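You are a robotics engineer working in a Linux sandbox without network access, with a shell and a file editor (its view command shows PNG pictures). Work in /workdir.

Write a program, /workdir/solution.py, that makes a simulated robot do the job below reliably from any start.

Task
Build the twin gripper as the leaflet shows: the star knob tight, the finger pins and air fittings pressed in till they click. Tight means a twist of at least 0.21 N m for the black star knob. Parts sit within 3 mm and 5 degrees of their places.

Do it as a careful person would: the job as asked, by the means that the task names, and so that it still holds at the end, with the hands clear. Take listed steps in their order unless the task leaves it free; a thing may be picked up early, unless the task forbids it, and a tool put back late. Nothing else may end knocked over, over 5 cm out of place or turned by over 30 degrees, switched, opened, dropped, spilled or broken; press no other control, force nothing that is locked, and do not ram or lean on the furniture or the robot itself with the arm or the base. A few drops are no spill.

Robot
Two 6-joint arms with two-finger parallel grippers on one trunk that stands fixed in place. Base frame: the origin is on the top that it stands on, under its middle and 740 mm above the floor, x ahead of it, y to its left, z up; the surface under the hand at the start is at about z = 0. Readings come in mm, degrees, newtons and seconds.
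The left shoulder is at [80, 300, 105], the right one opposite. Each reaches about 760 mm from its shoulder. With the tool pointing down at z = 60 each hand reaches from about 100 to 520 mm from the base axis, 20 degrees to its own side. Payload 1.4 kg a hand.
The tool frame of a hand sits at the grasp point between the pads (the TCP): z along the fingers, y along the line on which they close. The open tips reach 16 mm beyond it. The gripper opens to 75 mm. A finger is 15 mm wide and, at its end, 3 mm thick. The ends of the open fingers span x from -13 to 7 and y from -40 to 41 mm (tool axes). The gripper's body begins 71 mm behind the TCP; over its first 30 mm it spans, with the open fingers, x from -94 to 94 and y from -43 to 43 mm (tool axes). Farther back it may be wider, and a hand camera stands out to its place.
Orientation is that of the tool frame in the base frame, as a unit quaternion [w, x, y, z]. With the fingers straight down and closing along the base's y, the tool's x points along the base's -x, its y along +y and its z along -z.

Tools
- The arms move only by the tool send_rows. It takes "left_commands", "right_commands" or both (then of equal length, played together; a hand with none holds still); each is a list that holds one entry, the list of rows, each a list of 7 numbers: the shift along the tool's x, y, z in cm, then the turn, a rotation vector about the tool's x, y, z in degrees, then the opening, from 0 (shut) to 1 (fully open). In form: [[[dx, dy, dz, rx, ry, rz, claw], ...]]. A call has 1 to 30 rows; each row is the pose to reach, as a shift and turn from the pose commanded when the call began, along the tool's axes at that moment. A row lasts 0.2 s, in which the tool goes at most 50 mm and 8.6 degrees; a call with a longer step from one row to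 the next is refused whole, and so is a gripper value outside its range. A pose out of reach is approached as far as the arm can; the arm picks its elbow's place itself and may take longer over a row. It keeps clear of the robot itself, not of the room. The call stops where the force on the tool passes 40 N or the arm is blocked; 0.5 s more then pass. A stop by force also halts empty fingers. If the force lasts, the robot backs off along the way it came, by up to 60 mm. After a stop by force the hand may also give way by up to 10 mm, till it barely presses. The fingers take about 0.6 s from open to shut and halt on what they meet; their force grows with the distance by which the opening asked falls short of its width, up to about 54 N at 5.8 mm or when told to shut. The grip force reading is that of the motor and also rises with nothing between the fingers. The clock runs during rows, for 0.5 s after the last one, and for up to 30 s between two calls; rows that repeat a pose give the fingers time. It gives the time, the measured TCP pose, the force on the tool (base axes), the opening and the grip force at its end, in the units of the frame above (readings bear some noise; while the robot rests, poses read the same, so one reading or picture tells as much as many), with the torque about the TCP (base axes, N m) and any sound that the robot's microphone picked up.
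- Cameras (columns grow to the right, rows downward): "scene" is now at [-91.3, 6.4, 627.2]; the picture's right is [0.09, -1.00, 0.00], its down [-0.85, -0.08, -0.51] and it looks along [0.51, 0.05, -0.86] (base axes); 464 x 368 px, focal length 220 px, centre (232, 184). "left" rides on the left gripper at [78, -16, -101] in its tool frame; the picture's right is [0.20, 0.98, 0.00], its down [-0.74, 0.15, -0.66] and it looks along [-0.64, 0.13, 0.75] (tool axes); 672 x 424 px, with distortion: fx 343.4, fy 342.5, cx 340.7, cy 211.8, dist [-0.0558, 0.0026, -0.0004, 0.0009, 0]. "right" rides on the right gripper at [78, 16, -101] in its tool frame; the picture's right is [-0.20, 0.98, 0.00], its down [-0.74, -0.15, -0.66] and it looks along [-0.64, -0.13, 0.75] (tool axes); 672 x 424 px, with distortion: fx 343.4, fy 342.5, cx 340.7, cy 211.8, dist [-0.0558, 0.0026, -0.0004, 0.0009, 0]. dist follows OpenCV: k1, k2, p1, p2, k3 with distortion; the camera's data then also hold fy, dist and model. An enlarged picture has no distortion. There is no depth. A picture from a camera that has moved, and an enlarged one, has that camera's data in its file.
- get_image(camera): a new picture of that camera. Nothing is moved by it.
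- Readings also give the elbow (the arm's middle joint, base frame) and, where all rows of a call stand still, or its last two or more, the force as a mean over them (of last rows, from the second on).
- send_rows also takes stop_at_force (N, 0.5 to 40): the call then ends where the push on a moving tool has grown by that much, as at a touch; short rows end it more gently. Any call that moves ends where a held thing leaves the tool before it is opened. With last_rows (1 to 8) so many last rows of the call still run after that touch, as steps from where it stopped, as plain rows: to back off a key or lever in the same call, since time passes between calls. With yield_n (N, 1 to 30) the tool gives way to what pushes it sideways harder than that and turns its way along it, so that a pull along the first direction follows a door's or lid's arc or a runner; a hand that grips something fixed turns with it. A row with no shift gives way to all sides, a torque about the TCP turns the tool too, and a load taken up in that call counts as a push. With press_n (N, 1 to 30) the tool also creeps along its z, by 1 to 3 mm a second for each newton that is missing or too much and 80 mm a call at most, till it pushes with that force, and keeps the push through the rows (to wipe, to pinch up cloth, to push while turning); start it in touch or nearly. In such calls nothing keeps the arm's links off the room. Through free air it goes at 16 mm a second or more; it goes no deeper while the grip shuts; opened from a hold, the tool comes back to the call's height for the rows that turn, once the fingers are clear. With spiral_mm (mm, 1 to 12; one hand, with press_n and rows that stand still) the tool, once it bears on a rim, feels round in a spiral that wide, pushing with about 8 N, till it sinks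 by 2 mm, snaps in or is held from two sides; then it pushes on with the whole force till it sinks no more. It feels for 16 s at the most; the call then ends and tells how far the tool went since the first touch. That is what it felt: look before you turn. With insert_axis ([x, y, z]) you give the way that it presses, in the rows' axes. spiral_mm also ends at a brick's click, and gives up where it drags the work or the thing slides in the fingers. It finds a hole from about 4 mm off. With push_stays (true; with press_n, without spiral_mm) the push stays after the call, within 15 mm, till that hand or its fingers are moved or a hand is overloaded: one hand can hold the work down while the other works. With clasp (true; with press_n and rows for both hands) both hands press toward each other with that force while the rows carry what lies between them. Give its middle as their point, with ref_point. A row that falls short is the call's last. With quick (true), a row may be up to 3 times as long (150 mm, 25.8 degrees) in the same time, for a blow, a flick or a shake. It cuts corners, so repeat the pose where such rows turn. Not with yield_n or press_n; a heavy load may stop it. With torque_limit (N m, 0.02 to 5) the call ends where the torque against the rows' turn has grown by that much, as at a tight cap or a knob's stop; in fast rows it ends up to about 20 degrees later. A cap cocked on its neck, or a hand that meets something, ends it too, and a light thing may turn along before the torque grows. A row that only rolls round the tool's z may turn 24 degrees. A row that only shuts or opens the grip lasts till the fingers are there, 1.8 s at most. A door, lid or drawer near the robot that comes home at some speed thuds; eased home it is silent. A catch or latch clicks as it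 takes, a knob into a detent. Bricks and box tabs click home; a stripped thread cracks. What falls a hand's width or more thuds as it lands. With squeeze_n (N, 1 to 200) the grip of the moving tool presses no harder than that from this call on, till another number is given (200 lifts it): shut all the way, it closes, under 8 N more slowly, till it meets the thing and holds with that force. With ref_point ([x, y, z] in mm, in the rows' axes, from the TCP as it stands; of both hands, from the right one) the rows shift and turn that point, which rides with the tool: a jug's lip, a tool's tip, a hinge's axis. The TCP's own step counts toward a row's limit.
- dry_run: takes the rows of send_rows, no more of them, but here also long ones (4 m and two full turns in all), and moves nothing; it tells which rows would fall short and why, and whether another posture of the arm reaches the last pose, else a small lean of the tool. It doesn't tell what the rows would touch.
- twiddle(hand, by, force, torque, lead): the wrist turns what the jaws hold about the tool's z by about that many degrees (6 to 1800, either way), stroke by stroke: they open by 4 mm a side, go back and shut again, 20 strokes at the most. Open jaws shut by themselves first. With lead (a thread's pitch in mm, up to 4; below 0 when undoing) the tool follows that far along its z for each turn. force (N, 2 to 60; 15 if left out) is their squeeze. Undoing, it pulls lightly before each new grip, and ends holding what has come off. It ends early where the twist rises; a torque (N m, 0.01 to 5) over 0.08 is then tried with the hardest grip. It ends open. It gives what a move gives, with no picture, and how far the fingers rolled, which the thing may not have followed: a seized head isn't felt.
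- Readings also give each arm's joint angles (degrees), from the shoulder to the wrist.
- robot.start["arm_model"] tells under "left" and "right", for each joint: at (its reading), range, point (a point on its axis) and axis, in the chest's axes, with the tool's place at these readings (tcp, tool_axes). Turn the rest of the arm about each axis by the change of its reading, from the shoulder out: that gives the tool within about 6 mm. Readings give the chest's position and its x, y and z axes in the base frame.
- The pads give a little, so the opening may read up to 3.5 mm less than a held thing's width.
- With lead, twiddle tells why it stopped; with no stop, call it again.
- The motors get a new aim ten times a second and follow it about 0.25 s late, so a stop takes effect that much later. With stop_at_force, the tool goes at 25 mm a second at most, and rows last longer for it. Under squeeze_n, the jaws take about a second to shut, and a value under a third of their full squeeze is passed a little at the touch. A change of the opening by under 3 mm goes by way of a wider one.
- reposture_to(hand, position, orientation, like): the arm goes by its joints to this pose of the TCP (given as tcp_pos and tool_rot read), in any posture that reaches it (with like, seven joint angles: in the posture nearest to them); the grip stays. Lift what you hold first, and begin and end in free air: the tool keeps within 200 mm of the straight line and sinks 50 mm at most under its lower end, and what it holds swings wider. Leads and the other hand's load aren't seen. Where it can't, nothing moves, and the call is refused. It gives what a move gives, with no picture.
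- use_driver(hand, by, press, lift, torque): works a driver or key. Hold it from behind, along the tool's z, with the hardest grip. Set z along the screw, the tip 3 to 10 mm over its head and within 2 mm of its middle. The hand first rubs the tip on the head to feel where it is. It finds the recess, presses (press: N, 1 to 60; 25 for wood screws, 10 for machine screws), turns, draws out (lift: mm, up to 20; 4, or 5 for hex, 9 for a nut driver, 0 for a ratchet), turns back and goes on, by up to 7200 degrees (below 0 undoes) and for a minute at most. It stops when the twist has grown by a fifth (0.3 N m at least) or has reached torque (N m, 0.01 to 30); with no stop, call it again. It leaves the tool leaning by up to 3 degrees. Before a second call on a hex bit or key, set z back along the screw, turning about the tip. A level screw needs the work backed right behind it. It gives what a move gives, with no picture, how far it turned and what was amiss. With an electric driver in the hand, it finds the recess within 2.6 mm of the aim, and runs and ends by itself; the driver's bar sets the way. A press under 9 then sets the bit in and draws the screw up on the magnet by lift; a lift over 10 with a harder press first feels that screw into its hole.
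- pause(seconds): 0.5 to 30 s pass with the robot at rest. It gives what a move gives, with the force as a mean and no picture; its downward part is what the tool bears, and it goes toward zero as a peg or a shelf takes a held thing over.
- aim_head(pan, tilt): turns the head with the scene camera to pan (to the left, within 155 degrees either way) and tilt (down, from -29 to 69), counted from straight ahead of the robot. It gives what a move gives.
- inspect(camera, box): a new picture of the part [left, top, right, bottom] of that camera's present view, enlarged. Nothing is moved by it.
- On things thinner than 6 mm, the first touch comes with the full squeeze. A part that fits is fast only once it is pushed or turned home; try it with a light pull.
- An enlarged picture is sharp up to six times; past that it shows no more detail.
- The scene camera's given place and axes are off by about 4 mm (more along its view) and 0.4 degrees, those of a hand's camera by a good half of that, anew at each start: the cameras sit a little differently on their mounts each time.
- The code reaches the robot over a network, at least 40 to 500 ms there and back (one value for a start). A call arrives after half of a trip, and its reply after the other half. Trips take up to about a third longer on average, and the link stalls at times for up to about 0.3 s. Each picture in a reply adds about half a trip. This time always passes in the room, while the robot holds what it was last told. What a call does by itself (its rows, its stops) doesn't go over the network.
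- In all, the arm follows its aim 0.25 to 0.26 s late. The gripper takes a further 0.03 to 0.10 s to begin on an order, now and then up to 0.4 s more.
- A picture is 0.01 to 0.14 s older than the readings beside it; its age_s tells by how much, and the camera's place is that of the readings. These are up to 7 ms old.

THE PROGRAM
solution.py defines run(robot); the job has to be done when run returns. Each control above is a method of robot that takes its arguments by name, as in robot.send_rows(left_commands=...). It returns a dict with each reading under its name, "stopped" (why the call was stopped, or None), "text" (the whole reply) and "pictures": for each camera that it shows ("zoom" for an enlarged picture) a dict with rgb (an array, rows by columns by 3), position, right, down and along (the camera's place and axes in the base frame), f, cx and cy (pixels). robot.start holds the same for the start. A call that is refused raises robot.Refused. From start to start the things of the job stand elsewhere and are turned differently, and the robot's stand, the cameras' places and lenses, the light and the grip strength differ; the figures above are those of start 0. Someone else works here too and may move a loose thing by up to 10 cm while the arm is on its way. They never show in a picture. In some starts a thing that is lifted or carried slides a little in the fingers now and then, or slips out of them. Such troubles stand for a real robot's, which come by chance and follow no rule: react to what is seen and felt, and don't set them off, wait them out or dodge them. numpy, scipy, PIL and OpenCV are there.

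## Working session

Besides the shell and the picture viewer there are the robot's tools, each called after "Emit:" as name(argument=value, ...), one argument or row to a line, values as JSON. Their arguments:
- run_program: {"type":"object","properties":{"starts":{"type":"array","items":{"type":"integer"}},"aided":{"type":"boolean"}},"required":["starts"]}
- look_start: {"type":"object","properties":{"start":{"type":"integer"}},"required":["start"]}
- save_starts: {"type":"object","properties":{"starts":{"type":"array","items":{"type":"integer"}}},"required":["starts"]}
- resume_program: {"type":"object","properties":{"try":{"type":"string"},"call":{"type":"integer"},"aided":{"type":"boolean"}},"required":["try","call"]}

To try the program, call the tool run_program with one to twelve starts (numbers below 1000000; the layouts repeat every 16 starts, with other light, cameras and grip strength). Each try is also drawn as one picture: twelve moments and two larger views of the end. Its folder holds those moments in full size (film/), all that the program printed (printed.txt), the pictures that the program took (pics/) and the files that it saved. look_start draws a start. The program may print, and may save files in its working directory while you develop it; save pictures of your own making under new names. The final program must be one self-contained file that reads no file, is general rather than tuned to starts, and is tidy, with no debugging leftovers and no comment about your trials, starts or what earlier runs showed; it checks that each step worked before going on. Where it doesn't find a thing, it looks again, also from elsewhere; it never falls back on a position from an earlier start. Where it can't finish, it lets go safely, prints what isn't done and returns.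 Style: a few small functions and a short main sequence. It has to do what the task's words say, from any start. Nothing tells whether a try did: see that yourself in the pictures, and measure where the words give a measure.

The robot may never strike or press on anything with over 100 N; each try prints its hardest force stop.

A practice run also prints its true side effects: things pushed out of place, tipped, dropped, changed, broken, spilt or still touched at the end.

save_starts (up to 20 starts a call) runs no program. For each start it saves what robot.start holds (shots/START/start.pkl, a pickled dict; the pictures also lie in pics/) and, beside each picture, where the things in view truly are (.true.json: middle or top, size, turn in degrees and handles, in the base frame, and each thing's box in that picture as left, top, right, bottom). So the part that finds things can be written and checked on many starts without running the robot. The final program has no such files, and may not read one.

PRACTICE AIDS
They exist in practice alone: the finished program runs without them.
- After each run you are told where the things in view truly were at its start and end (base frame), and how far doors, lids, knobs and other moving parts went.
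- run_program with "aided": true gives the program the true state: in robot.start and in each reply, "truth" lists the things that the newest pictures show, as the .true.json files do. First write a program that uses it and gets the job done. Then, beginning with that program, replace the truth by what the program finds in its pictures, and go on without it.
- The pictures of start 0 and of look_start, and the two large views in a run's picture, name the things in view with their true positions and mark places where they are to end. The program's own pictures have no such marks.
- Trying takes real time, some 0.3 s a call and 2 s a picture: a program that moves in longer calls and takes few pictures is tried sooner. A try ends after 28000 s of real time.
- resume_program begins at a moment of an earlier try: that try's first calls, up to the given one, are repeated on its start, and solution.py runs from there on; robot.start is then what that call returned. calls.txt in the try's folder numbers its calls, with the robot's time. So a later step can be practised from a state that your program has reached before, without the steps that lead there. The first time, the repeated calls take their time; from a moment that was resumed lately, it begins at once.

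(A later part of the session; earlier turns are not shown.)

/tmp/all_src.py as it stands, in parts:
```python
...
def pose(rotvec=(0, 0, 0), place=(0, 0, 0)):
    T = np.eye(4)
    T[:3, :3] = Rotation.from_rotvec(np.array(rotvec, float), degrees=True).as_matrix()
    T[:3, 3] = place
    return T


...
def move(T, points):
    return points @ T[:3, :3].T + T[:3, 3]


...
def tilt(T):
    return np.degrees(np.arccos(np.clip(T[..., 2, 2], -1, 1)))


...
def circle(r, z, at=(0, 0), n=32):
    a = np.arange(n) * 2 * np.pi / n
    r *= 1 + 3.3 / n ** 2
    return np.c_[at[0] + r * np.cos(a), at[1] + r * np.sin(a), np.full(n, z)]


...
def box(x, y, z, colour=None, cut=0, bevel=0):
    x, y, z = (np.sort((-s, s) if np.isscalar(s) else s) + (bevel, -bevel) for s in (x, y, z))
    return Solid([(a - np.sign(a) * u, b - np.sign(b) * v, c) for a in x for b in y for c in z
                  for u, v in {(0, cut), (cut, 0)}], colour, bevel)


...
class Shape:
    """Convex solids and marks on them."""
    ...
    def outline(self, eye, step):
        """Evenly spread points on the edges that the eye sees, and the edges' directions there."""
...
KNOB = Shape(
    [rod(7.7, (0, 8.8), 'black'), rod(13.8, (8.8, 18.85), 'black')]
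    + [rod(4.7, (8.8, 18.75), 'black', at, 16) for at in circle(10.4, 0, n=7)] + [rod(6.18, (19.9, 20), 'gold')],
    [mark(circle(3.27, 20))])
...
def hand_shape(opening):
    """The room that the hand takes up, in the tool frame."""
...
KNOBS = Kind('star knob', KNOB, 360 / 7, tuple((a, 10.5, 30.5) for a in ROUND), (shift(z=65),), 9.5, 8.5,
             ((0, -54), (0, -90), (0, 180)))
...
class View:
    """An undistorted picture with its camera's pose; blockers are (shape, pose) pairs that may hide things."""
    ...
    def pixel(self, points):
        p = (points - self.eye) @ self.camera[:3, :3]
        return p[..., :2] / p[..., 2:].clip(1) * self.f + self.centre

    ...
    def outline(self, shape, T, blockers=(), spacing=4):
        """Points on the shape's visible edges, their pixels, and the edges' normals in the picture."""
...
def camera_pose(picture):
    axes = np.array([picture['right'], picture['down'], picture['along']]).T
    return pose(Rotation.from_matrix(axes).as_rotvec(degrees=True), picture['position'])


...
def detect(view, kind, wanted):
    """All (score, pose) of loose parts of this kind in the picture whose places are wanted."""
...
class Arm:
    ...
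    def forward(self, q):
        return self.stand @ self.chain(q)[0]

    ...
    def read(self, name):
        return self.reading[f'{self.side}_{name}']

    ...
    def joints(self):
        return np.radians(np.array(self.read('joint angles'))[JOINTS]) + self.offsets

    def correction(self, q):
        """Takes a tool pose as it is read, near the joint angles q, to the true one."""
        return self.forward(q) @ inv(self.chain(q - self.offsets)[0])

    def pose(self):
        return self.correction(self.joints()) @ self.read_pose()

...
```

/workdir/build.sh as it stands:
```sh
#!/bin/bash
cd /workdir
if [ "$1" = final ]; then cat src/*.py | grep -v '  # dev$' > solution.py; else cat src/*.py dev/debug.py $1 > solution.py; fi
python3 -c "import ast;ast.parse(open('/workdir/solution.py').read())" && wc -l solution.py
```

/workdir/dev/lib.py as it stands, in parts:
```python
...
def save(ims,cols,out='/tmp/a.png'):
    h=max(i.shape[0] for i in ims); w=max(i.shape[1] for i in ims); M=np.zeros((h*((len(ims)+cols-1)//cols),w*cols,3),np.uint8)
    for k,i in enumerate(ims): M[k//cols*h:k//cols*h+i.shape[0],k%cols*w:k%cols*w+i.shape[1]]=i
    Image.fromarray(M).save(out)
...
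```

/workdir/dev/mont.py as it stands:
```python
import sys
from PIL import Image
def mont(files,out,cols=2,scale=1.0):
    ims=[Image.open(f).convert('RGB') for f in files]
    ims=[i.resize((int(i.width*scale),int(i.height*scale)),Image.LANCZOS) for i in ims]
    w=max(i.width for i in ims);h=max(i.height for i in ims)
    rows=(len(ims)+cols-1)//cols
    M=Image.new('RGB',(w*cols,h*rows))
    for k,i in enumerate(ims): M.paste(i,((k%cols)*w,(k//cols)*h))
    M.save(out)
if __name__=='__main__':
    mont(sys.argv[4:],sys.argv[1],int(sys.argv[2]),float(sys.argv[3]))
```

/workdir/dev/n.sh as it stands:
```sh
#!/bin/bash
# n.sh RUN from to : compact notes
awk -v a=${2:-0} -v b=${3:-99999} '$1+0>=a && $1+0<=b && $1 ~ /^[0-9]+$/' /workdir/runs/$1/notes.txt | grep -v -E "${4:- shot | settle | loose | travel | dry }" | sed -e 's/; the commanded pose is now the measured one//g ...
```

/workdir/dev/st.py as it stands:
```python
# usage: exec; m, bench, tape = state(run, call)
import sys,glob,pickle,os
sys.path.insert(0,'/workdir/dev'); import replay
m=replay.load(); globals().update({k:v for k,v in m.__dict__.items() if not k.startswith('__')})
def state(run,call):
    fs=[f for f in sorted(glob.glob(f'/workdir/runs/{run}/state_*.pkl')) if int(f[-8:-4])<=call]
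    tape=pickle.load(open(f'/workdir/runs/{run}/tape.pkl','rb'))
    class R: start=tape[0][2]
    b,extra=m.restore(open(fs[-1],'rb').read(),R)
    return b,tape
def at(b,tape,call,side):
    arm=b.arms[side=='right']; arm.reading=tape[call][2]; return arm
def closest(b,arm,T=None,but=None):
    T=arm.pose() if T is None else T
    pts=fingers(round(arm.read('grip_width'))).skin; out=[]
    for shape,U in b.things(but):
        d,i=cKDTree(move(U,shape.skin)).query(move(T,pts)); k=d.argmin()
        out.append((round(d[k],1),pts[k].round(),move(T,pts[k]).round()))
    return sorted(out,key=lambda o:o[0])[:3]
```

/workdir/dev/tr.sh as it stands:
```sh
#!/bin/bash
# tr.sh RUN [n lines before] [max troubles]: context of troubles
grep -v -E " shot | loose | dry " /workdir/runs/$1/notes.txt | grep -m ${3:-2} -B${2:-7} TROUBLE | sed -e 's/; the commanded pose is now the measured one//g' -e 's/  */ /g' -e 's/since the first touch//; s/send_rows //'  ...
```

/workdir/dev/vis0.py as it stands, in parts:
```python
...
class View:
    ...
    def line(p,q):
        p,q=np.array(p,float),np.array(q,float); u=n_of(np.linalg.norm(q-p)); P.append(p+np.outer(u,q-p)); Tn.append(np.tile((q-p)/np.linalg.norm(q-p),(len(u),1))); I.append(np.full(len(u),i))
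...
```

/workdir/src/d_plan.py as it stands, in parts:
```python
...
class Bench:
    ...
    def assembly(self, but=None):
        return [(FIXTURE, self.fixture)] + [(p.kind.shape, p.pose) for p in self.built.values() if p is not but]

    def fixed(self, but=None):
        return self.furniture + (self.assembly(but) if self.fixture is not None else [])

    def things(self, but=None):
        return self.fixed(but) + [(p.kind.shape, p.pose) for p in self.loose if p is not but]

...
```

View /tmp/m.png

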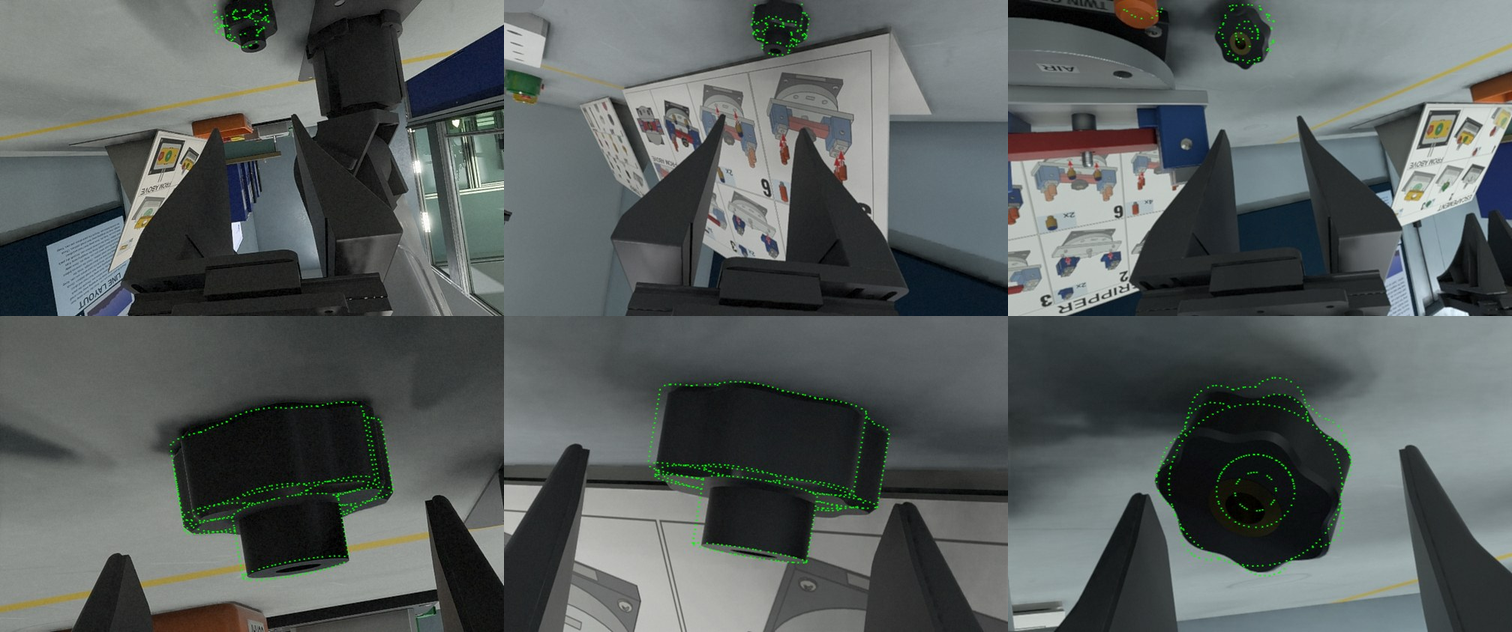

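```bash
cd /workdir; sed -i "s/extra = \[l for l in r\['text'\].split('\\\\n') if not l.startswith(_STD)\]/extra = [l for l in r['text'].split('\\\\n') if not l.startswith(_STD + ('stops so far',))]/" dev/debug.py; grep -n "extra = " dev/debug.py; dev/n.sh 029_start50 779 860 " shot | settle | loose | travel | dry | approach |\['stops so far: 1'\]" 170; echo; dev/tr.sh 029_start50 6 1; echo; dev/n.sh 029_start52 200 270 " shot | settle | travel | dry | approach " 220 | head -12
```

```text
25:                extra = [l for l in r['text'].split('\n') if not l.startswith(_STD + ('stops so far',))]
 779 spots ['35.2 262,214 t54', '35.7 305,260 t54', '35.4 304,262 t54', '35.1 349,262 t54', '34.9 433,202 t54', '34.8 439,217 t54', '35.1 343,263 t54', '35.2 392,247 t54'
 783 load 0.67 [ 4.23 0.99 -0.81 0.13 0.74 1.26]
 799 PLAN star knob None left ('left', -30, 0) 1.55 [434.87 210.06 13.08]
 802 TROUBLE the star knob is not where it was
 805 PLAN star knob 0 right ('right', 0, 0) 4.73 [434.9 212.15 13.69]
 812 sight star knob 0.66 0.70 [-10.49 7.62 5.02 -3.65 -2.67 3.81]
 821 gripped 29.30 49.50 [ -0. 179.93 -0.01 -0.7 0.11 22.21]
 825 load 0.68 [-0.73 0.83 1.77 0.05 -0.03 -1.51]
 826 seat 0.71 [-0.75 0.01 -0.16 1.2 -1.68 -0.73]
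 828 load 0.65 [-0.22 -0.06 0.21 0.01 0.03 -0.02]
 829 seat 0.70 [-0.92 0.18 -0.21 0.88 -2.44 0.12]
 840 TAP star knob 0 [ 0.33 -0.28 -0.04 1.34 0.61 5.95]
 840 roll 240 0 Mz -0.02 w 29.30
 841 pull 3.40 [-0.5, -0.1, -0.7]
 843 load 0.66 [ 0.1 0.51 -0.06 0.06 -0. -0.01]
 844 seat 0.67 [-0.93 0.39 0.1 1.62 -2.03 -0.1 ]
 856 TAP star knob 1 [0.27 0.18 0.22 0.45 0.14 6.19]
 856 roll 240 0 Mz -0.02 w 29.30
 857 pull 2.11 [-2.0, -2.5, -1.7]
 858 load 0.66 [ 0.21 -0.24 -0.06 -0.02 -0.01 0.03]
 859 seat 0.68 [-0.93 0.18 -0.45 1.84 -1.65 0.08]

 99 sight gripper unit 0.76 0.86 [ 1.37 0.12 -0.68 0.34 1.77 -0.73]
 99 settle [ 1.27 -0.39 -6.74] [ 1.11 0.63 -0.58] 0
 100 settle [ 0.58 0.8 -0.2 ] [ 0.09 -0.08 0.01] [ 0.57 0.78 -0.19]
 101 settle [ 0.24 0.67 -0.1 ] [-0.01 -0.03 -0.08] [ 0.7 1.3 -0.25]
 102 gripped 29.60 50.20 [-107.38 107.21 -33.8 -13.76 -0.37 30.08]
 105 > {} ["left hand out of reach, approached as far as the arm can: row 4 (row 4: the arm would meet the robot's body; short by 8.0 mm and 0.0 degrees)", 'stops so far:
 105 TROUBLE the left arm was stopped in row 4 (left hand): the arm was blocked (arm near the robot's body)

 201 loose bar 408,-104,12 s0.88 t90; knob 99,28,10 s0.78 t0; pin 103,-154,18 s0.94 t0; pin 150,-29,18 s0.94 t0; pin 430,41,18 s0.91 t0; pin 352,-190,18 s0.88 t0; ting 184,26,15 s0.82 t0; ting 67,-96,15 s0.77 t0
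 204 PLAN clamp bar None right ('right', 0, 0) 0.18 [ 352.19 -190.31 18.24]
 207 loose bar 408,-104,12 s0.88 t90; knob 99,28,10 s0.78 t0; pin 354,-194,17 s0.83 t0; pin 103,-154,18 s0.94 t0; pin 150,-29,18 s0.94 t0; pin 430,41,18 s0.91 t0; ting 184,26,15 s0.82 t0; ting 67,-96,15 s0.77 t0
 211 sight finger pin 0.78 0.98 [-0.14 0.3 -2.36 -0.21 -0.72 1.87]
 214 gripped 11.80 54.10 [ 0.02 179.91 0.17 -0.36 0.21 34.12]
 216 load 0.72 [-0.16 0.13 0.3 0.13 -0.38 0.47]
 251 spots ['1.1 165,-105 t0', '1.2 165,-105 t0', '1.7 210,75 t0', '1.1 165,-105 t0', '1.4 210,75 t0', '2.1 390,-15 t0', '1.6 210,75 t0', '2.0 165,120 t0', '1.1 165,-105 t0', '2.2 390,-15 t0', '2.9 165,-105 t0', '2.0 165
 253 loose bar 408,-104,12 s0.88 t90; knob 99,31,10 s0.78 t0; pin 151,-26,18 s0.92 t0; pin 103,-154,18 s0.94 t0; pin 430,41,18 s0.91 t0; ting 68,-93,16 s0.80 t0; ting 184,26,15 s0.82 t0
 255 load 0.68 [-0.06 -0.03 0.27 0.08 0.04 -0.14]
 268 TROUBLE the clamp bar cannot be reached
 268 TROUBLE the clamp bar cannot be reached
 268 TROUBLE the clamp bar cannot be reached
```

```bash
cd /workdir; grep -E "PLAN|DROP|TROUBLE|spots|TAP|gripped|load|fixed" runs/029_start48/notes.txt | awk '$1<640' | grep -v shot | sed -e 's/  */ /g' | cut -c1-130; grep " loose " runs/029_start48/notes.txt | awk '$1<640' | cut -c1-230 | awk 'NR%4==1'
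```

```text
 20 fixed fixture 0.27 [277.75 69.96 -0.77]
 20 fixed holder 0.29 [ 316.57 -134.79 -0.17]
 20 fixed holder 0.29 [ 222.18 -115.18 -0.88]
 47 PLAN gripper unit 0 right ('right', 20, 270) 0.82 [183.39 197.97 25.32]
 58 gripped 29.60 53.70 [-116.22 -116.36 20.84 8. -0.35 32.39]
 62 DROP gripper unit 14.31 -4.90 [198.26 228.09 105.46]
 62 TROUBLE dropped on purpose
 81 PLAN gripper unit 0 left ('left', 0, 270) 0.76 [262.3 332.78 25.25]
 89 gripped 29.60 53.70 [-127.33 -127.23 -0.03 -0.37 0.62 34.56]
 92 load 0.81 [ 0.1 -0.07 0.13 -0.6 -0.57 -0.21]
 95 load 0.81 [-0.02 0.04 0.03 0.01 -0.02 -0.03]
 108 TAP gripper unit 0 [-0.5 0.28 -0.56 -0.07 -0.17 0.59]
 114 PLAN gripper unit None left ('left', 0, 0) 0.23 [181.91 81.95 18.32]
 122 gripped 11.70 53.80 [-109.82 -142.56 -0.17 -0.31 0.57 34.32]
 126 DROP finger pin 24.08 0.10 [190.68 44.41 116.28]
 126 TROUBLE dropped on purpose
 144 PLAN gripper unit None right ('right', -50, 0) 5.69 [173.22 185.67 20.34]
 153 gripped 39.60 54.00 [ 0.1 130.01 0. -25.69 0.33 33.01]
 155 load 0.86 [ 0.04 0.04 -0. 0.92 -0.42 -0.18]
 188 spots ['40.4 369,217 t90', '39.9 390,190 t90', '41.0 338,234 t90', '42.7 397,189 t90', '40.7 414,172 t90', '43.2 345,235 t90'
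 192 load 0.83 [-0.22 -0.03 -0.09 0.02 -0.01 0.03]
 205 PLAN gripper unit 1 right ('right', 60, 180) 3.12 [120. -60. 20.53]
 216 gripped 39.60 53.60 [-155.87 0.07 89.95 29.32 -0.02 28.88]
 220 load 0.79 [ 0.67 1.41 0.63 -0.41 -0.03 -0.85]
 223 load 0 [ 0. 0. 0. -0. -0. -0.]
 223 load 0 [ 0. 0. 0. -0. -0. -0.]
 223 TROUBLE the gripper unit was not seen in the fingers
 225 load 0.77 [-0.38 0.2 -0.17 0.17 -0.07 -0.21]
 249 spots ['18.3 96,-98 t90', '27.8 98,-47 t90', '23.5 98,-118 t90', '26.2 96,-53 t90', '18.1 96,-112 t90', '22.3 95,-60 t90', '5
 254 load 0.79 [ 0.45 -0.54 0.22 -0.16 0.06 0.21]
 267 PLAN gripper unit 1 right ('right', 55, 180) 6.79 [ 120. -105. 20.53]
 276 TROUBLE the right hand is held back
 293 PLAN gripper unit 1 right ('right', 55, 180) 10.87 [ 120.73 -103.39 19.74]
 303 TROUBLE the right hand is held back
 320 PLAN gripper unit 1 right ('right', 55, 180) 15.99 [ 119.99 -105.86 20.1 ]
 328 TROUBLE the right hand is held back
 345 PLAN gripper unit 1 right ('right', 55, 180) 17.97 [ 121.56 -103.23 19.76]
 356 TROUBLE the right hand is held back
 373 PLAN gripper unit 1 right ('right', 55, 180) 23.66 [ 120.51 -105.02 19.8 ]
 387 TROUBLE the right hand is held back
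 404 PLAN gripper unit 1 right ('right', 55, 180) 28.12 [ 119.9 -108.27 20.19]
 420 gripped 39.50 53.70 [-159.34 -0.32 83.45 28.74 0.03 31.28]
 424 load 0.75 [ 0.48 1.8 0.43 0.74 -0.09 0.76]
 430 load 0.41 [ 0.76 21.95 -0.19 1.47 -0.45 -0.89]
 430 load 0.51 [ 1.68 52.15 2.55 -0.45 0.16 -1.86]
 431 TROUBLE the fixture was not seen
 433 load 0.40 [-2.78 26.44 0.69 1.23 -1.38 0.33]
 433 load 0.80 [ -1.59 -53.64 -2.72 -1.07 0.04 0.73]
 468 spots ['5.9 438,260 t0', '5.6 304,259 t0', '5.6 304,304 t0', '5.8 390,261 t0', '5.7 260,258 t0', '6.2 260,256 t0', '5.7 390,1
 472 load 0.74 [-0.26 1.43 0.09 0.05 -0.16 0.92]
 484 PLAN gripper unit 1 left ('left', 0, 90) 0.19 [255. 300. 25.22]
 493 gripped 29.60 53.90 [-127.31 127.24 -0.01 0.07 -0.38 33.87]
 496 load 0.79 [ 0. -0.13 -0.23 -0.87 0.4 -0.19]
 499 load 0.83 [-0.02 0.02 -0.02 0.01 0.01 -0.05]
 512 TAP gripper unit 0 [ 0.15 -0. -0.02 0.23 0.76 -0.34]
 518 PLAN clamp bar 0 right ('right', 10, 0) 0.83 [386.15 -54.4 4.99]
 528 gripped 23.40 54.30 [ -0.03 -169.9 -0.16 0.75 -0.32 16.84]
 532 DROP clamp bar 12.46 -1.14 [394.96 -96.33 85.6 ]
 532 TROUBLE dropped on purpose
 551 PLAN clamp bar 0 right ('right', 10, 0) 0.49 [381.21 -49.3 5.49]
 560 gripped 23.40 53.90 [ 0.21 -169.88 0.1 0.8 0.42 17.92]
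 563 load 0.90 [-0.42 -0.15 0.17 0.4 -0.3 0.07]
 567 load 0.92 [ 0.14 -0.1 -0.04 -0.02 0. 0.1 ]
 578 TAP clamp bar 0 [-0.29 -0.63 -0.07 0.12 -0.55 26.95]
 580 load 0.90 [ 0.07 -0.02 -0.01 -0. -0.01 -0.01]
 590 TAP clamp bar 1 [-0.16 -0.56 0.14 -0.17 -0.72 27.33]
 592 load 0.91 [ 0.03 -0.02 -0.01 0. -0.02 -0. ]
 605 TAP clamp bar 2 [-0.3 -0.55 0.08 -0.17 -2.12 27.83]
 607 load 0.89 [-0.02 -0.03 0.01 -0.01 -0.01 -0.01]
 618 TAP clamp bar 3 [-0.21 -0.28 -0.04 0.73 1.13 27.86]
 620 load 0.91 [ 0.02 -0.01 -0.01 -0. 0.02 0.05]
  21 loose unit 183,198,25 s0.94 t0; unit 263,335,25 s0.89 t1;  bar 387,-52,5 s0.90 t0; knob 408,53,10 s0.81 t0;  pin 243,148,18 s0.93 t0;  pin 183,84,18 s0.93 t0;  pin 152,-225,18 s0.88 t0;  pin 273,-15,18 s0.87 t0; ting 203,138,
 117 loose unit 219,137,21 s0.85 t90;  bar 387,-54,5 s0.92 t0; knob 407,51,10 s0.79 t0;  pin 182,81,18 s0.83 t0;  pin 262,153,6 s0.81 t90;  pin 152,-227,18 s0.89 t0;  pin 272,-17,18 s0.88 t0; ting 166,20,15 s0.65 t0; ting 193,72,7
 208 loose unit 118,-59,20 s0.88 t90;  bar 388,-51,6 s0.90 t0; knob 409,55,10 s0.78 t0;  pin 178,81,19 s0.93 t0;  pin 153,-223,18 s0.90 t0;  pin 274,-13,18 s0.90 t0;  pin 263,157,7 s0.81 t90; ting 164,22,15 s0.84 t0; ting 199,74,6
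 295 loose unit 117,-106,21 s0.89 t90;  bar 387,-52,5 s0.90 t0; knob 408,53,10 s0.79 t0;  pin 149,-229,19 s0.92 t0;  pin 272,-15,18 s0.93 t0;  pin 262,156,6 s0.88 t90;  pin 181,83,7 s0.87 t90; ting 163,22,16 s0.84 t0; ting 202,75,
 347 loose unit 117,-107,21 s0.85 t90;  bar 388,-51,5 s0.90 t0; knob 409,55,10 s0.79 t0;  pin 149,-229,19 s0.90 t0;  pin 274,-13,18 s0.89 t0;  pin 182,85,18 s0.87 t0;  pin 263,157,6 s0.86 t90; ting 163,22,16 s0.84 t0; ting 203,77,
 406 loose unit 117,-107,21 s0.84 t90;  bar 386,-54,5 s0.92 t0; knob 407,51,10 s0.79 t0;  pin 149,-228,19 s0.90 t0;  pin 272,-17,18 s0.89 t0;  pin 181,81,18 s0.89 t0;  pin 262,154,6 s0.88 t90; ting 163,22,16 s0.87 t0; ting 201,73,
 548 loose  bar 381,-49,5 s0.89 t1; knob 409,55,10 s0.79 t0;  pin 153,-223,18 s0.92 t0;  pin 182,85,18 s0.89 t0;  pin 273,-13,18 s0.89 t0;  pin 263,157,6 s0.87 t90; ting 167,25,15 s0.83 t0; ting 203,77,7 s0.68 t90
```

```bash
cd /workdir; dev/n.sh 029_start48 267 277 " loose | dry " 150; dev/n.sh 029_start48 420 433 " loose | dry | settle " 150; cd runs/029_start48; grep -A1 -E "^ (223|220|27[0-6]) (load|sight)" notes.txt | grep shot; ls v03* v02*
```

```text
 267 PLAN gripper unit 1 right ('right', 55, 180) 6.79 [ 120. -105. 20.53]
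 268 travel right [ 134.85 -101.02 75. ] 2 0.00
 270 shot 36 glance
 270 settle [-3.35 1.82 -9.55] [0.36 0.65 0.2 ] 0
 271 settle [-0.44 0.7 -0.58] [ 0.1 0.14 -0.06] [-0.44 0.7 -0.58]
 272 > {} ['the right forearm leant on something, up to 8 N'] F [-0.3, -0.6, 0.5] w 52.60 t 547.00
 273 sight gripper unit 0.79 0.91 [-0.21 0.55 0.75 -0.37 -0.12 0.07]
 273 shot 37 sight
 273 settle [ -0.81 -1.56 -12.05] [ 0.46 -0.04 -0.25] 0
 274 > {} ['the right forearm leant on something, up to 15 N'] F [0.3, 1.0, 2.2] w 52.60 t 548.70
 274 settle [-2.43 -2.85 -6.79] [-1.16 0.83 -0. ] [-2.29 -2.65 -6.91]
 275 > {} ['the right forearm leant on something, up to 17 N'] F [-1.1, -1.1, 3.4] w 52.60 t 549.60
 275 settle [-2.59 -3.37 -5.26] [-1.3 1.06 0.05] [ -4.7 -5.8 -12.31]
 276 > {} ['the right forearm leant on something, up to 20 N'] F [-1.3, -1.0, 4.2] w 52.60 t 550.50
 276 TROUBLE the right hand is held back
 277 > {} ['the right forearm leant on something, up to 20 N'] F [0.7, -0.2, -0.4] w 52.60 t 552.10
 277 travel right [ 248.2 -432.02 190. ] 2 0.00
 420 > {} ['the right forearm leant on something, up to 14 N'] F [-0.1, -1.7, 2.1] w 39.50 t 974.40
 420 gripped 39.50 53.70 [-159.34 -0.32 83.45 28.74 0.03 31.28]
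 421 > {} ['the right forearm leant on something, up to 13 N'] F [0.9, 0.6, -2.5] w 39.50 t 976.10
 421 travel right [277.51 115.67 107.44] 4 0.00
 424 load 0.75 [ 0.48 1.8 0.43 0.74 -0.09 0.76]
 424 shot 48 load
 425 seat 0.42 [-0.24 0.1 0.97 -1.76 3.9 1.55]
 425 shot 49 seat
 430 load 0.41 [ 0.76 21.95 -0.19 1.47 -0.45 -0.89]
 430 shot 50 load
 430 load 0.51 [ 1.68 52.15 2.55 -0.45 0.16 -1.86]
 430 shot 51 load
 431 seat 0.19 [-0.23 -0.22 0.24 -0.79 0.91 1.46]
 431 shot 52 seat
 431 TROUBLE the fixture was not seen
 433 load 0.40 [-2.78 26.44 0.69 1.23 -1.38 0.33]
 433 shot 53 load
 433 load 0.80 [ -1.59 -53.64 -2.72 -1.07 0.04 0.73]
 433 shot 54 load
 220   shot 29 load
 223   shot 31 load
 223   shot 32 load
 273   shot 37 sight
v020_glance.jpg
v021_sight.jpg
v022_glance.jpg
v023_sight.jpg
v024_load.jpg
v025_glance.jpg
v026_load.jpg
v027_glance.jpg
v028_sight.jpg
v029_load.jpg
v030_seat.jpg
v031_load.jpg
v032_load.jpg
v033_load.jpg
v034_glance.jpg
v035_load.jpg
v036_glance.jpg
v037_sight.jpg
v038_glance.jpg
v039_sight.jpg
```

```bash
cd /workdir/runs/029_start48; python3 ../../dev/mont.py /tmp/m.png 3 0.75 v029_load.jpg v030_seat.jpg v031_load.jpg v036_glance.jpg v048_load.jpg v050_load.jpg; cd /workdir; python3 - <<'E'
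exec(open('dev/st.py').read())
np.set_printoptions(precision=1,suppress=True)
b,t=state('029_start48',276)
for c in (271,272,275,420):
    arm=at(b,t,c,'right'); print(c,np.degrees(arm.joints()),arm.pose()[:3,3],t[c][2]['right_elbow'])
print(arm.points, arm.axes, np.degrees(arm.zero), arm.tool[:3,3])
E
grep -l "leant on" runs/02*/notes.txt
```

```text
271 [ 48.2  23.  105.7  81.4  71.6  27.5] [ 132.8 -102.3   66.2] [140.0, -210.0, 349.0]
272 [ 48.3  25.9 108.5  75.2  71.2  27.6] [ 133.2 -100.1   37. ] [148.0, -200.0, 343.1]
275 [ 48.1  25.4 109.9  72.4  71.   27.4] [134.8 -98.6  30.4] [146.9, -202.0, 344.0]
420 [ 47.6  26.4 110.6  72.1  71.3  27.1] [ 134.2 -103.4   25.1] [151.1, -200.0, 342.2]
[[  59.8 -300.1   64.1]
 [  79.8 -299.9  105. ]
 [ 198.2 -299.2  341. ]
 [ 449.9 -297.5  357. ]
 [ 486.6 -297.3  281.6]
 [ 445.7 -297.5  247.8]] [[ 0.  0.  1.]
 [-0.  1.  0.]
 [-0.  1.  0.]
 [-0.  1.  0.]
 [-1. -0.  0.]
 [-0.  0. -1.]] [ 0.4 26.6 73.5 82.  89.8  0.3] [ 396.8 -297.   118.6]
runs/029_start48/notes.txt
```

View /tmp/m.png

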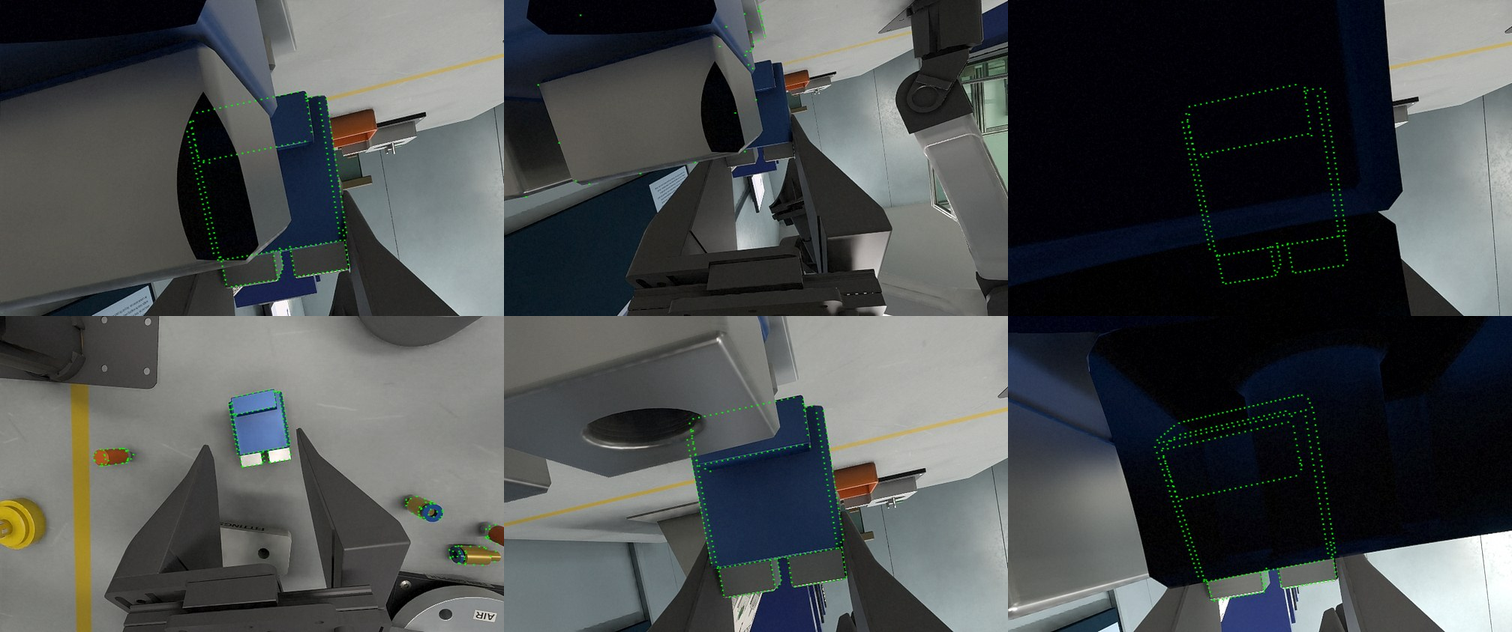

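```bash
cd /workdir; grep -E "PLAN|DROP|TROUBLE|spots|TAP|push|leant" runs/029_start50/notes.txt | awk '$1>1240' | sed -e 's/  */ /g' | cut -c1-120; grep -E "PLAN|DROP|TROUBLE|spots|TAP|push|leant" runs/029_start47/notes.txt | awk '$1<400' | sed -e 's/  */ /g' | cut -c1-120; python3 - <<'E'
exec(open('dev/st.py').read())
from PIL import Image
b,t=state('029_start48',276)
W=Shape([box((-140,-20),32,(-270,-130))])
ims=[]
for c,side in ((0,'left'),(0,'right')):
    arm=b.arms[side=='right']; arm.reading=t[0][2]; p=t[0][2]['pictures']['scene']
    v=View(p,b.scene_error@camera_pose(p)); q=arm.joints(); T=arm.forward(q*(1,1,1,1,0,0)+(0,0,0,0,np.pi/2,0))
    u=v.pixel(move(T,W.corners)); lo=np.maximum(u.min(0)-35,0).astype(int); hi=(u.max(0)+35).astype(int); s=5
    im=cv2.resize(p['rgb'][lo[1]:hi[1],lo[0]:hi[0]],None,fx=s,fy=s,interpolation=cv2.INTER_CUBIC); im=(255*(im/255)**.6).astype(np.uint8).copy()
    for e in W.edges:
        a,bb=((v.pixel(move(T,e[:2]))-lo+.5)*s).astype(int); cv2.line(im,tuple(map(int,a)),tuple(map(int,bb)),(0,255,0),1)
    Image.fromarray(im).save(f'/tmp/w{side}.png')
arm=at(b,t,272,'right'); q=arm.joints(); T=arm.forward(q*(1,1,1,1,0,0)+(0,0,0,0,np.pi/2,0))
for shape,U in b.assembly():
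    P=move(inv(T)@U,shape.skin); d=norm(P-(-110,0,-163),axis=1); print(P[np.argsort(d)[:3]].round())
E
python3 dev/mont.py /tmp/m.png 2 1 /tmp/wleft.png /tmp/wright.png
```

```text
1244 PLAN finger pin 2 right ('right', -10, 0) 0.36 [ 260.19 -240.84 18.12]
1256 DROP finger pin 30.41 16.11 [ 292.42 -258.43 123.65]
1256 TROUBLE dropped on purpose
1277 PLAN finger pin 2 left ('left', -50, 0) 2.80 [ 263.65 -220.44 6.51]
1305 TAP finger pin 0 [ 0.21 -0.3 0.11 0.15 0.7 9.79]
1306 push True [-0.9, 1.2, 1.6]
1312 PLAN finger pin 3 right ('right', 20, 0) 2.31 [ 282.14 -322.84 18.62]
1341 TAP finger pin 0 [ 0.16 0.3 0.12 -0.04 -0.95 7.5 ]
1342 push True [2.1, 3.7, 2.0]
1348 PLAN finger pin 0 left ('left', 10, 0) 0.40 [193.93 105.19 18.33]
1372 TAP finger pin 0 [-0.44 0.22 0.03 -0.18 0.35 7.24]
1373 push True [-0.1, 0.8, -1.9]
1377 PLAN finger pin 1 left ('left', 10, 0) 0.25 [140.81 -88.17 18.36]
1404 TAP finger pin 0 [-0.55 0.28 0.07 -0.2 -0.22 6.64]
1405 push True [-1.0, 0.7, -0.3]
1410 PLAN air fitting 0 right ('right', 0, 0) 0.78 [393.08 -55.91 14.92]
1434 TAP air fitting 0 [ 0.01 0. -0.44 0.92 1.15 7.42]
1435 push True [-0.5, -0.2, 1.3]
1440 PLAN air fitting 1 right ('right', -10, 0) 0.74 [ 380.22 -146.33 14. ]
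1462 DROP air fitting 5.60 -3.22 [ 389.69 -179.42 96.7 ]
1462 TROUBLE dropped on purpose
1481 PLAN air fitting 1 right ('right', -50, 0) 2.69 [399.35 -93.25 6.94]
1505 TAP air fitting 0 [ 0.52 -0.15 0.14 0.22 1.2 9.19]
1506 push False [-1.1, -0.9, 9.7]
1508 TROUBLE the right hand is held back
1544 spots ['10.2 169,135 t90', '11.1 157,43 t90', '10.4 268,218 t90', '11.6 180,120 t90', '10.7 315,214 t90', '10.3 390
1564 PLAN air fitting 1 right ('right', -45, 0) 3.36 [165. 120. 7.02]
1590 TAP air fitting 0 [-0.45 -0.26 0.06 0.41 -1.07 7.72]
1591 push True [-1.3, -0.7, 12.2]
 47 PLAN gripper unit 0 left ('left', -10, 90) 0.66 [258.41 154.35 25.3 ]
 62 DROP gripper unit 28.87 -12.92 [298.64 167.4 125.59]
 62 TROUBLE dropped on purpose
 81 PLAN gripper unit 0 left ('left', 10, 180) 1.56 [298.31 171.39 25.45]
 116 TAP gripper unit 0 [-0.43 0.68 0.13 -0.6 -0.32 1.13]
 117 push False [1.7, -1.5, 1.4]
 128 PLAN gripper unit None right ('right', 0, 270) 0.39 [126.52 49.29 24.85]
 252 spots ['2.6 123,-55 t0', '30.9 123,70 t0', '3.8 125,-102 t0', '2.8 166,-55 t0', '3.8 125,-104 t0', '2.8 170,-61 t0'
 270 PLAN gripper unit 1 left ('left', 10, 90) 0.26 [165. -60. 25.23]
 273 TROUBLE the gripper unit is not where it was
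 290 PLAN gripper unit 1 left ('left', 0, 90) 0.18 [132.22 22.43 25.28]
 320 TAP gripper unit 0 [ 0.41 -0.44 -0.07 -0.02 0.65 0.17]
 321 push False [-0.3, -0.4, -0.2]
 326 PLAN clamp bar 0 left ('left', 10, 0) 0.49 [400.44 186.47 5.55]
 342 DROP clamp bar 23.19 15.73 [368.51 208.56 98.38]
 342 TROUBLE dropped on purpose
 360 PLAN clamp bar 0 left ('left', 10, 0) 0.67 [402.02 190.37 3.79]
 397 TAP clamp bar 0 [ 0.6 -0.62 -0.13 0.72 1.14 0.29]
 398 push False [0.3, -1.5, 0.4]
[[-163.   31. -122.]
 [-164.   31. -121.]
 [-164.   32. -122.]]
[[-141.   21. -156.]
 [-139.   25. -155.]
 [-137.   26. -154.]]
```

View /tmp/m.png

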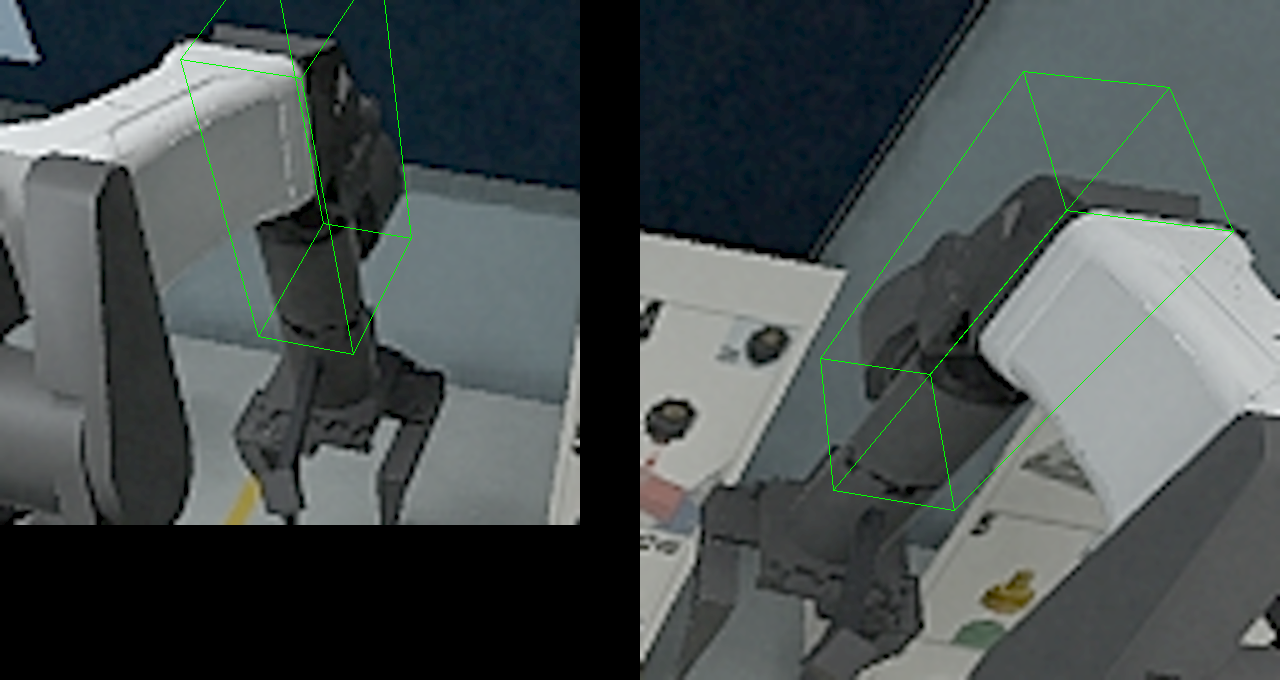

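```bash
cd /workdir; dev/n.sh 029_start50 1490 1512 " loose | dry " 150;  dev/n.sh 029_start50 1578 1596 " loose | dry | shot " 150; python3 - <<'E'
exec(open('dev/st.py').read())
np.set_printoptions(precision=1,suppress=True)
b,t=state('029_start50',1505)
for c in range(1503,1511):
    if t[c][0]!='send_rows': continue
    arm=at(b,t,c,'right'); print(c,np.degrees(arm.joints()),(arm.pose()@arm.grip)[:3,3],arm.read('wrist_force'),arm.read('grip_width'), t[c][2].get('heard'))
arm=at(b,t,1505,'right'); T=arm.pose(); pts=hand_shape(13).skin
for shape,U in b.things():
    d,i=cKDTree(move(U,shape.skin)).query(move(T,pts)); k=d.argmin()
    if d[k]<15: print(round(d[k],1),pts[k].round(),move(T,pts[k]).round())
E
```

```text
1490 > {} ['stops so far: 1'] F [-0.6, 0.1, 0.2] w 12.50 t 2667.20
1490 gripped 12.50 50.40 [162.79 0.15 75.95 -14.6 0.43 24.43]
1491 > {} ['stops so far: 1'] F [-0.1, -0.1, -0.9] w 12.50 t 2668.80
1491 travel right [237.07 98.6 74.89] 8 -3.00
1492 > {} ['stops so far: 1'] F [-0.2, -0.4, -0.4] w 12.50 t 2674.40
1493 > {} ['stops so far: 1'] F [-0.7, 1.6, 0.0] w 12.50 t 2678.20
1494 load 0.83 [ 0.36 -0.3 0.76 1.55 -0.25 -0.6 ]
1494 shot 173 load
1495 seat 0.71 [-1.01 0.96 -0.19 0.26 -2.03 1.61]
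1495 shot 174 seat
1495 settle [ -1.11 -3.22 -10.4 ] [-1.37 0.98 -0.56] 0
1496 > {} ['stops so far: 1'] F [-0.8, -3.7, 0.0] w 12.50 t 2683.00
1496 settle [-0.04 0.33 0.72] [ 0.17 0.4 -0.18] [0.15 0.29 0.79]
1497 load 0.86 [-0.06 -0.04 -0.07 -0.03 0.01 0.04]
1497 shot 175 load
1498 seat 0.73 [-1.16 1.05 -0.26 0.69 -2.2 1.32]
1498 shot 176 seat
1498 approach [ 0.28 0.06 -4.03] [ 0.13 0.46 -0.25]
1499 > {} ['stops so far: 1'] F [-0.3, 1.3, -0.2] w 12.50 t 2688.80
1499 approach [ 0.18 -0.51 0.05] [-0.44 0.07 0.03]
1500 > {} ['stops so far: 1'] F [0.7, 0.4, 0.7] w 12.50 t 2689.80
1501 > {} ['stops so far: 1'] F [0.6, -0.1, -0.1] w 12.50 t 2690.90
1502 > {} ['stops so far: 1'] F [-0.3, 0.4, 1.0] w 12.50 t 2692.00
1503 > {} ['stops so far: 1'] F [0.3, 1.1, 1.5] w 12.50 t 2693.10
1504 > {} ['stops so far: 1'] F [0.5, -1.0, 1.4] w 12.50 t 2694.10
1505 > {} ['stops so far: 1'] F [0.1, -0.5, 0.3] w 12.50 t 2695.00
1505 TAP air fitting 0 [ 0.52 -0.15 0.14 0.22 1.2 9.19]
1506 > {} ["right hand out of reach, approached as far as the arm can: row 4 (row 4: the arm would meet the robot's body; short by 6.0 mm and 1.0 degr
1506 push False [-1.1, -0.9, 9.7]
1506 settle [ 1.1 -1.47 10.7 ] [-0.56 -0.16 0.24] 0
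1507 > {} ['stops so far: 1'] F [-1.6, 1.7, 8.0] w 12.50 t 2697.50
1507 settle [ 0.81 -1.13 10.36] [ 0.1 -0.06 -0.35] [ 0.8 -1.12 10.36]
1508 > {} ['stops so far: 1'] F [-0.5, -0.4, 5.0] w 12.50 t 2698.50
1508 TROUBLE the right hand is held back
1509 > {} ['stops so far: 1'] F [0.2, -2.6, -0.4] w 12.50 t 2700.00
1510 load 0.84 [ 0.15 -0.07 0.12 -0.08 -0.06 0.12]
1510 shot 177 load
1578 load 0.83 [ 0.02 0.48 -0.16 1.58 0.08 -1.32]
1579 seat 0.73 [-0.81 0.68 0.05 -1.07 -1.46 1.12]
1579 settle [ -1.05 -0.82 -10.92] [-0.74 1.32 -0.05] 0
1580 > {} ['stops so far: 1'] F [-0.2, 1.3, 0.5] w 12.50 t 2772.50
1580 settle [-0.89 -0.61 -2.14] [-0.23 0.58 -0.05] [-0.61 -0.49 -2.07]
1581 load 0.84 [-0.2 0.01 0.26 0.02 -0.02 -0.03]
1582 seat 0.67 [-0.82 0.68 -0.07 -0.52 -1.49 1.35]
1582 approach [-0.43 -0.85 -6.44] [-0.27 0.61 -0.17]
1583 > {} ['stops so far: 1'] F [0.1, -1.6, -0.5] w 12.50 t 2776.90
1583 approach [ 1.61 -0.12 0.44] [ 0.39 -0.22 -0.21]
1584 > {} ['stops so far: 1'] F [-0.6, 0.7, -0.3] w 12.50 t 2778.70
1584 approach [-0.12 0.13 0.5 ] [0.19 0.07 0.06]
1585 > {} ['stops so far: 1'] F [-0.1, 0.3, 0.1] w 12.50 t 2779.80
1586 > {} ['stops so far: 1'] F [0.4, -1.1, -0.6] w 12.50 t 2780.80
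1587 > {} ['stops so far: 1'] F [-0.5, 0.5, 0.9] w 12.50 t 2781.90
1588 > {} ['stops so far: 1'] F [-0.5, -0.8, 1.1] w 12.50 t 2782.90
1589 > {} ['stops so far: 1'] F [-1.3, -1.2, 2.6] w 12.50 t 2784.00
1590 > {} ['stops so far: 1'] F [-0.2, -0.2, 0.6] w 12.50 t 2784.90
1590 TAP air fitting 0 [-0.45 -0.26 0.06 0.41 -1.07 7.72]
1591 > {} ["right hand out of reach, approached as far as the arm can: row 6 (row 6: the arm would meet the robot's body; short by 5.0 mm and 1.0 degr
1591 push True [-1.3, -0.7, 12.2]
1592 > {} ['stops so far: 1'] F [-0.9, -1.7, 12.9] w 21.40 t 2788.10
1593 > {} ['stops so far: 1'] F [0.7, 3.1, 4.1] w 21.60 t 2789.50
1593 travel right [ 248.3 -431.92 190. ] 3 0.00
1594 > {} ['stops so far: 1'] F [-1.0, -0.5, -1.5] w 21.40 t 2794.70
1595 > {} ['stops so far: 1'] F [1.4, 0.0, 1.9] w 21.40 t 2799.30
1595 END 2799.30 2916.64
1503 [ 85.6  48.3  72.4  71.6 137.9 -74. ] [246.3  95.3  33.3] [0.3, 1.1, 1.5] 12.5 None
1504 [ 85.6  48.3  72.5  71.5 138.  -74. ] [246.5  95.4  33.2] [0.5, -1.0, 1.4] 12.5 None
1505 [ 85.6  48.3  72.6  71.6 138.1 -74.1] [246.9  94.8  33.5] [0.1, -0.5, 0.3] 12.5 None
1506 [ 85.6  48.7  72.1  71.8 137.5 -73.7] [245.4  95.3  30.6] [-1.1, -0.9, 9.7] 12.5 None
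1507 [ 85.7  48.6  72.5  71.7 137.8 -74.5] [245.7  95.   30.9] [-1.6, 1.7, 8.0] 12.5 None
1508 [ 85.3  48.4  71.9  72.4 136.8 -74.6] [246.1  94.1  31.5] [-0.5, -0.4, 5.0] 12.5 None
1509 [ 84.5  47.5  68.6  78.3 132.1 -75. ] [241.9  86.   42. ] [0.2, -2.6, -0.4] 12.5 None
13.4 [-11.  -8.   9.] [239. 105.  44.]
14.2 [  6. -10.  14.] [254. 103.  54.]
```

```bash
cd /workdir; cat >> dev/st.py <<'E'
def view_at(b,tape,call):
    name,kw,r=tape[call]; side=kw['camera']; pic=r['pictures']['zoom']
    if side=='scene': return View(pic,b.scene_error@camera_pose(pic),b.fixed())
    c=call
    while not(tape[c][0]=='send_rows' and side+'_commands' in tape[c][1]): c-=1
    arm=at(b,tape,c,side); cam=arm.correction(arm.joints())@camera_pose(pic)@arm.lens
    v=View(pic,cam,b.fixed()); v.tool=cam@inv(arm.mount@arm.lens); v.blockers.append((hand_shape(round(arm.read('grip_width'))),v.tool)); return v
def draw(v,items,path):
    from PIL import Image
    im=(255*(v.rgb/255)**.6).astype(np.uint8).copy()
    for shape,T in items:
        for x,y in v.outline(shape,T,(),6)[1]: cv2.circle(im,(int(x*16),int(y*16)),8,(0,255,0),-1,cv2.LINE_AA,4)
    Image.fromarray(im).save(path)
E
sed -i 's/pts=fingers(/pts=hand_shape(/' dev/st.py; ./build.sh; cat dev/replay.py | head -30; python3 - <<'E'
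exec(open('dev/st.py').read())
np.set_printoptions(precision=1,suppress=True)
k=0
for run,calls in (('029_start50',(562,587,732,802,812)),('029_start47',(443,)),('029_start48',(685,))):
    for c in calls:
        b,t=state(run,c); v=view_at(b,t,c)
        res=detect(v,KNOBS,lambda s:s[2]<30 and norm(s-v.eye)<250)
        print(run,c,[(round(float(s),2),move(T,KNOB.middle),round(tilt(T)),np.degrees(np.arctan2(T[1,2],T[0,2])).round()) for s,T in res])
        draw(v,[(KNOB,T) for s,T in res],f'/tmp/k{k}.png'); k+=1
E
python3 dev/mont.py /tmp/m.png 3 0.75 /tmp/k[0-6].png
```

```text
1499 solution.py
"""usage: replay.py RUN [ncalls] -> replays tape through current src in /tmp/rp (notes.txt, overlays)"""
import sys,os,glob,pickle,shutil
class Done(BaseException): pass
class Tape:
    class Refused(Exception): pass
    def __init__(s,run,n=10**9):
        s.t=pickle.load(open(f'/workdir/runs/{run}/tape.pkl','rb')); s.start=s.t[0][2]; s.i=0; s.n=n
    def __getattr__(s,name):
        def call(**kw):
            s.i+=1
            if s.i>=len(s.t) or s.i>s.n or s.t[s.i][0]!=name:
                print('tape ends/diverges at',s.i,name,s.t[s.i][0] if s.i<len(s.t) else None); raise Done()
            return s.t[s.i][2]
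        return call
def load():
    shutil.rmtree('/tmp/rp',ignore_errors=True); os.makedirs('/tmp/rp'); os.chdir('/tmp/rp')
    src=''.join(open(f).read() for f in sorted(glob.glob('/workdir/src/*.py'))+['/workdir/dev/debug.py'])
    open('/tmp/all_src.py','w').write(src); import types; m=types.ModuleType('sol'); sys.modules['sol']=m
    exec(compile(src,'/tmp/all_src.py','exec'),m.__dict__); return m
def play(m,run,n=10**9):
    keep={}; B=m.Bench.__init__
    def init(s,r): B(s,r); keep['b']=s
    m.Bench.__init__=init
    try: m.run(Tape(run,n))
    except Done: pass
    m.Bench.__init__=B
    return keep.get('b')
if __name__=='__main__':
    play(load(),sys.argv[1],int(sys.argv[2]) if len(sys.argv)>2 else 10**9)
029_start50 562 []
029_start50 587 []
029_start50 732 [(0.41, array([229.7, 158.7,   7.1]), 1, np.float64(-98.0)), (0.42, array([230. , 158.6,  10. ]), 1, np.float64(-61.0))]
029_start50 802 [(0.59, array([434.9, 212.1,  13.7]), 54, np.float64(-103.0)), (0.6, array([434.9, 212.2,  13.7]), 54, np.float64(-102.0))]
029_start50 812 []
029_start47 443 [(0.49, array([126.9, 244.1,  14.1]), 180, np.float64(71.0))]
029_start48 685 [(0.47, array([421.5, 120.9,  11.6]), 175, np.float64(147.0))]
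```

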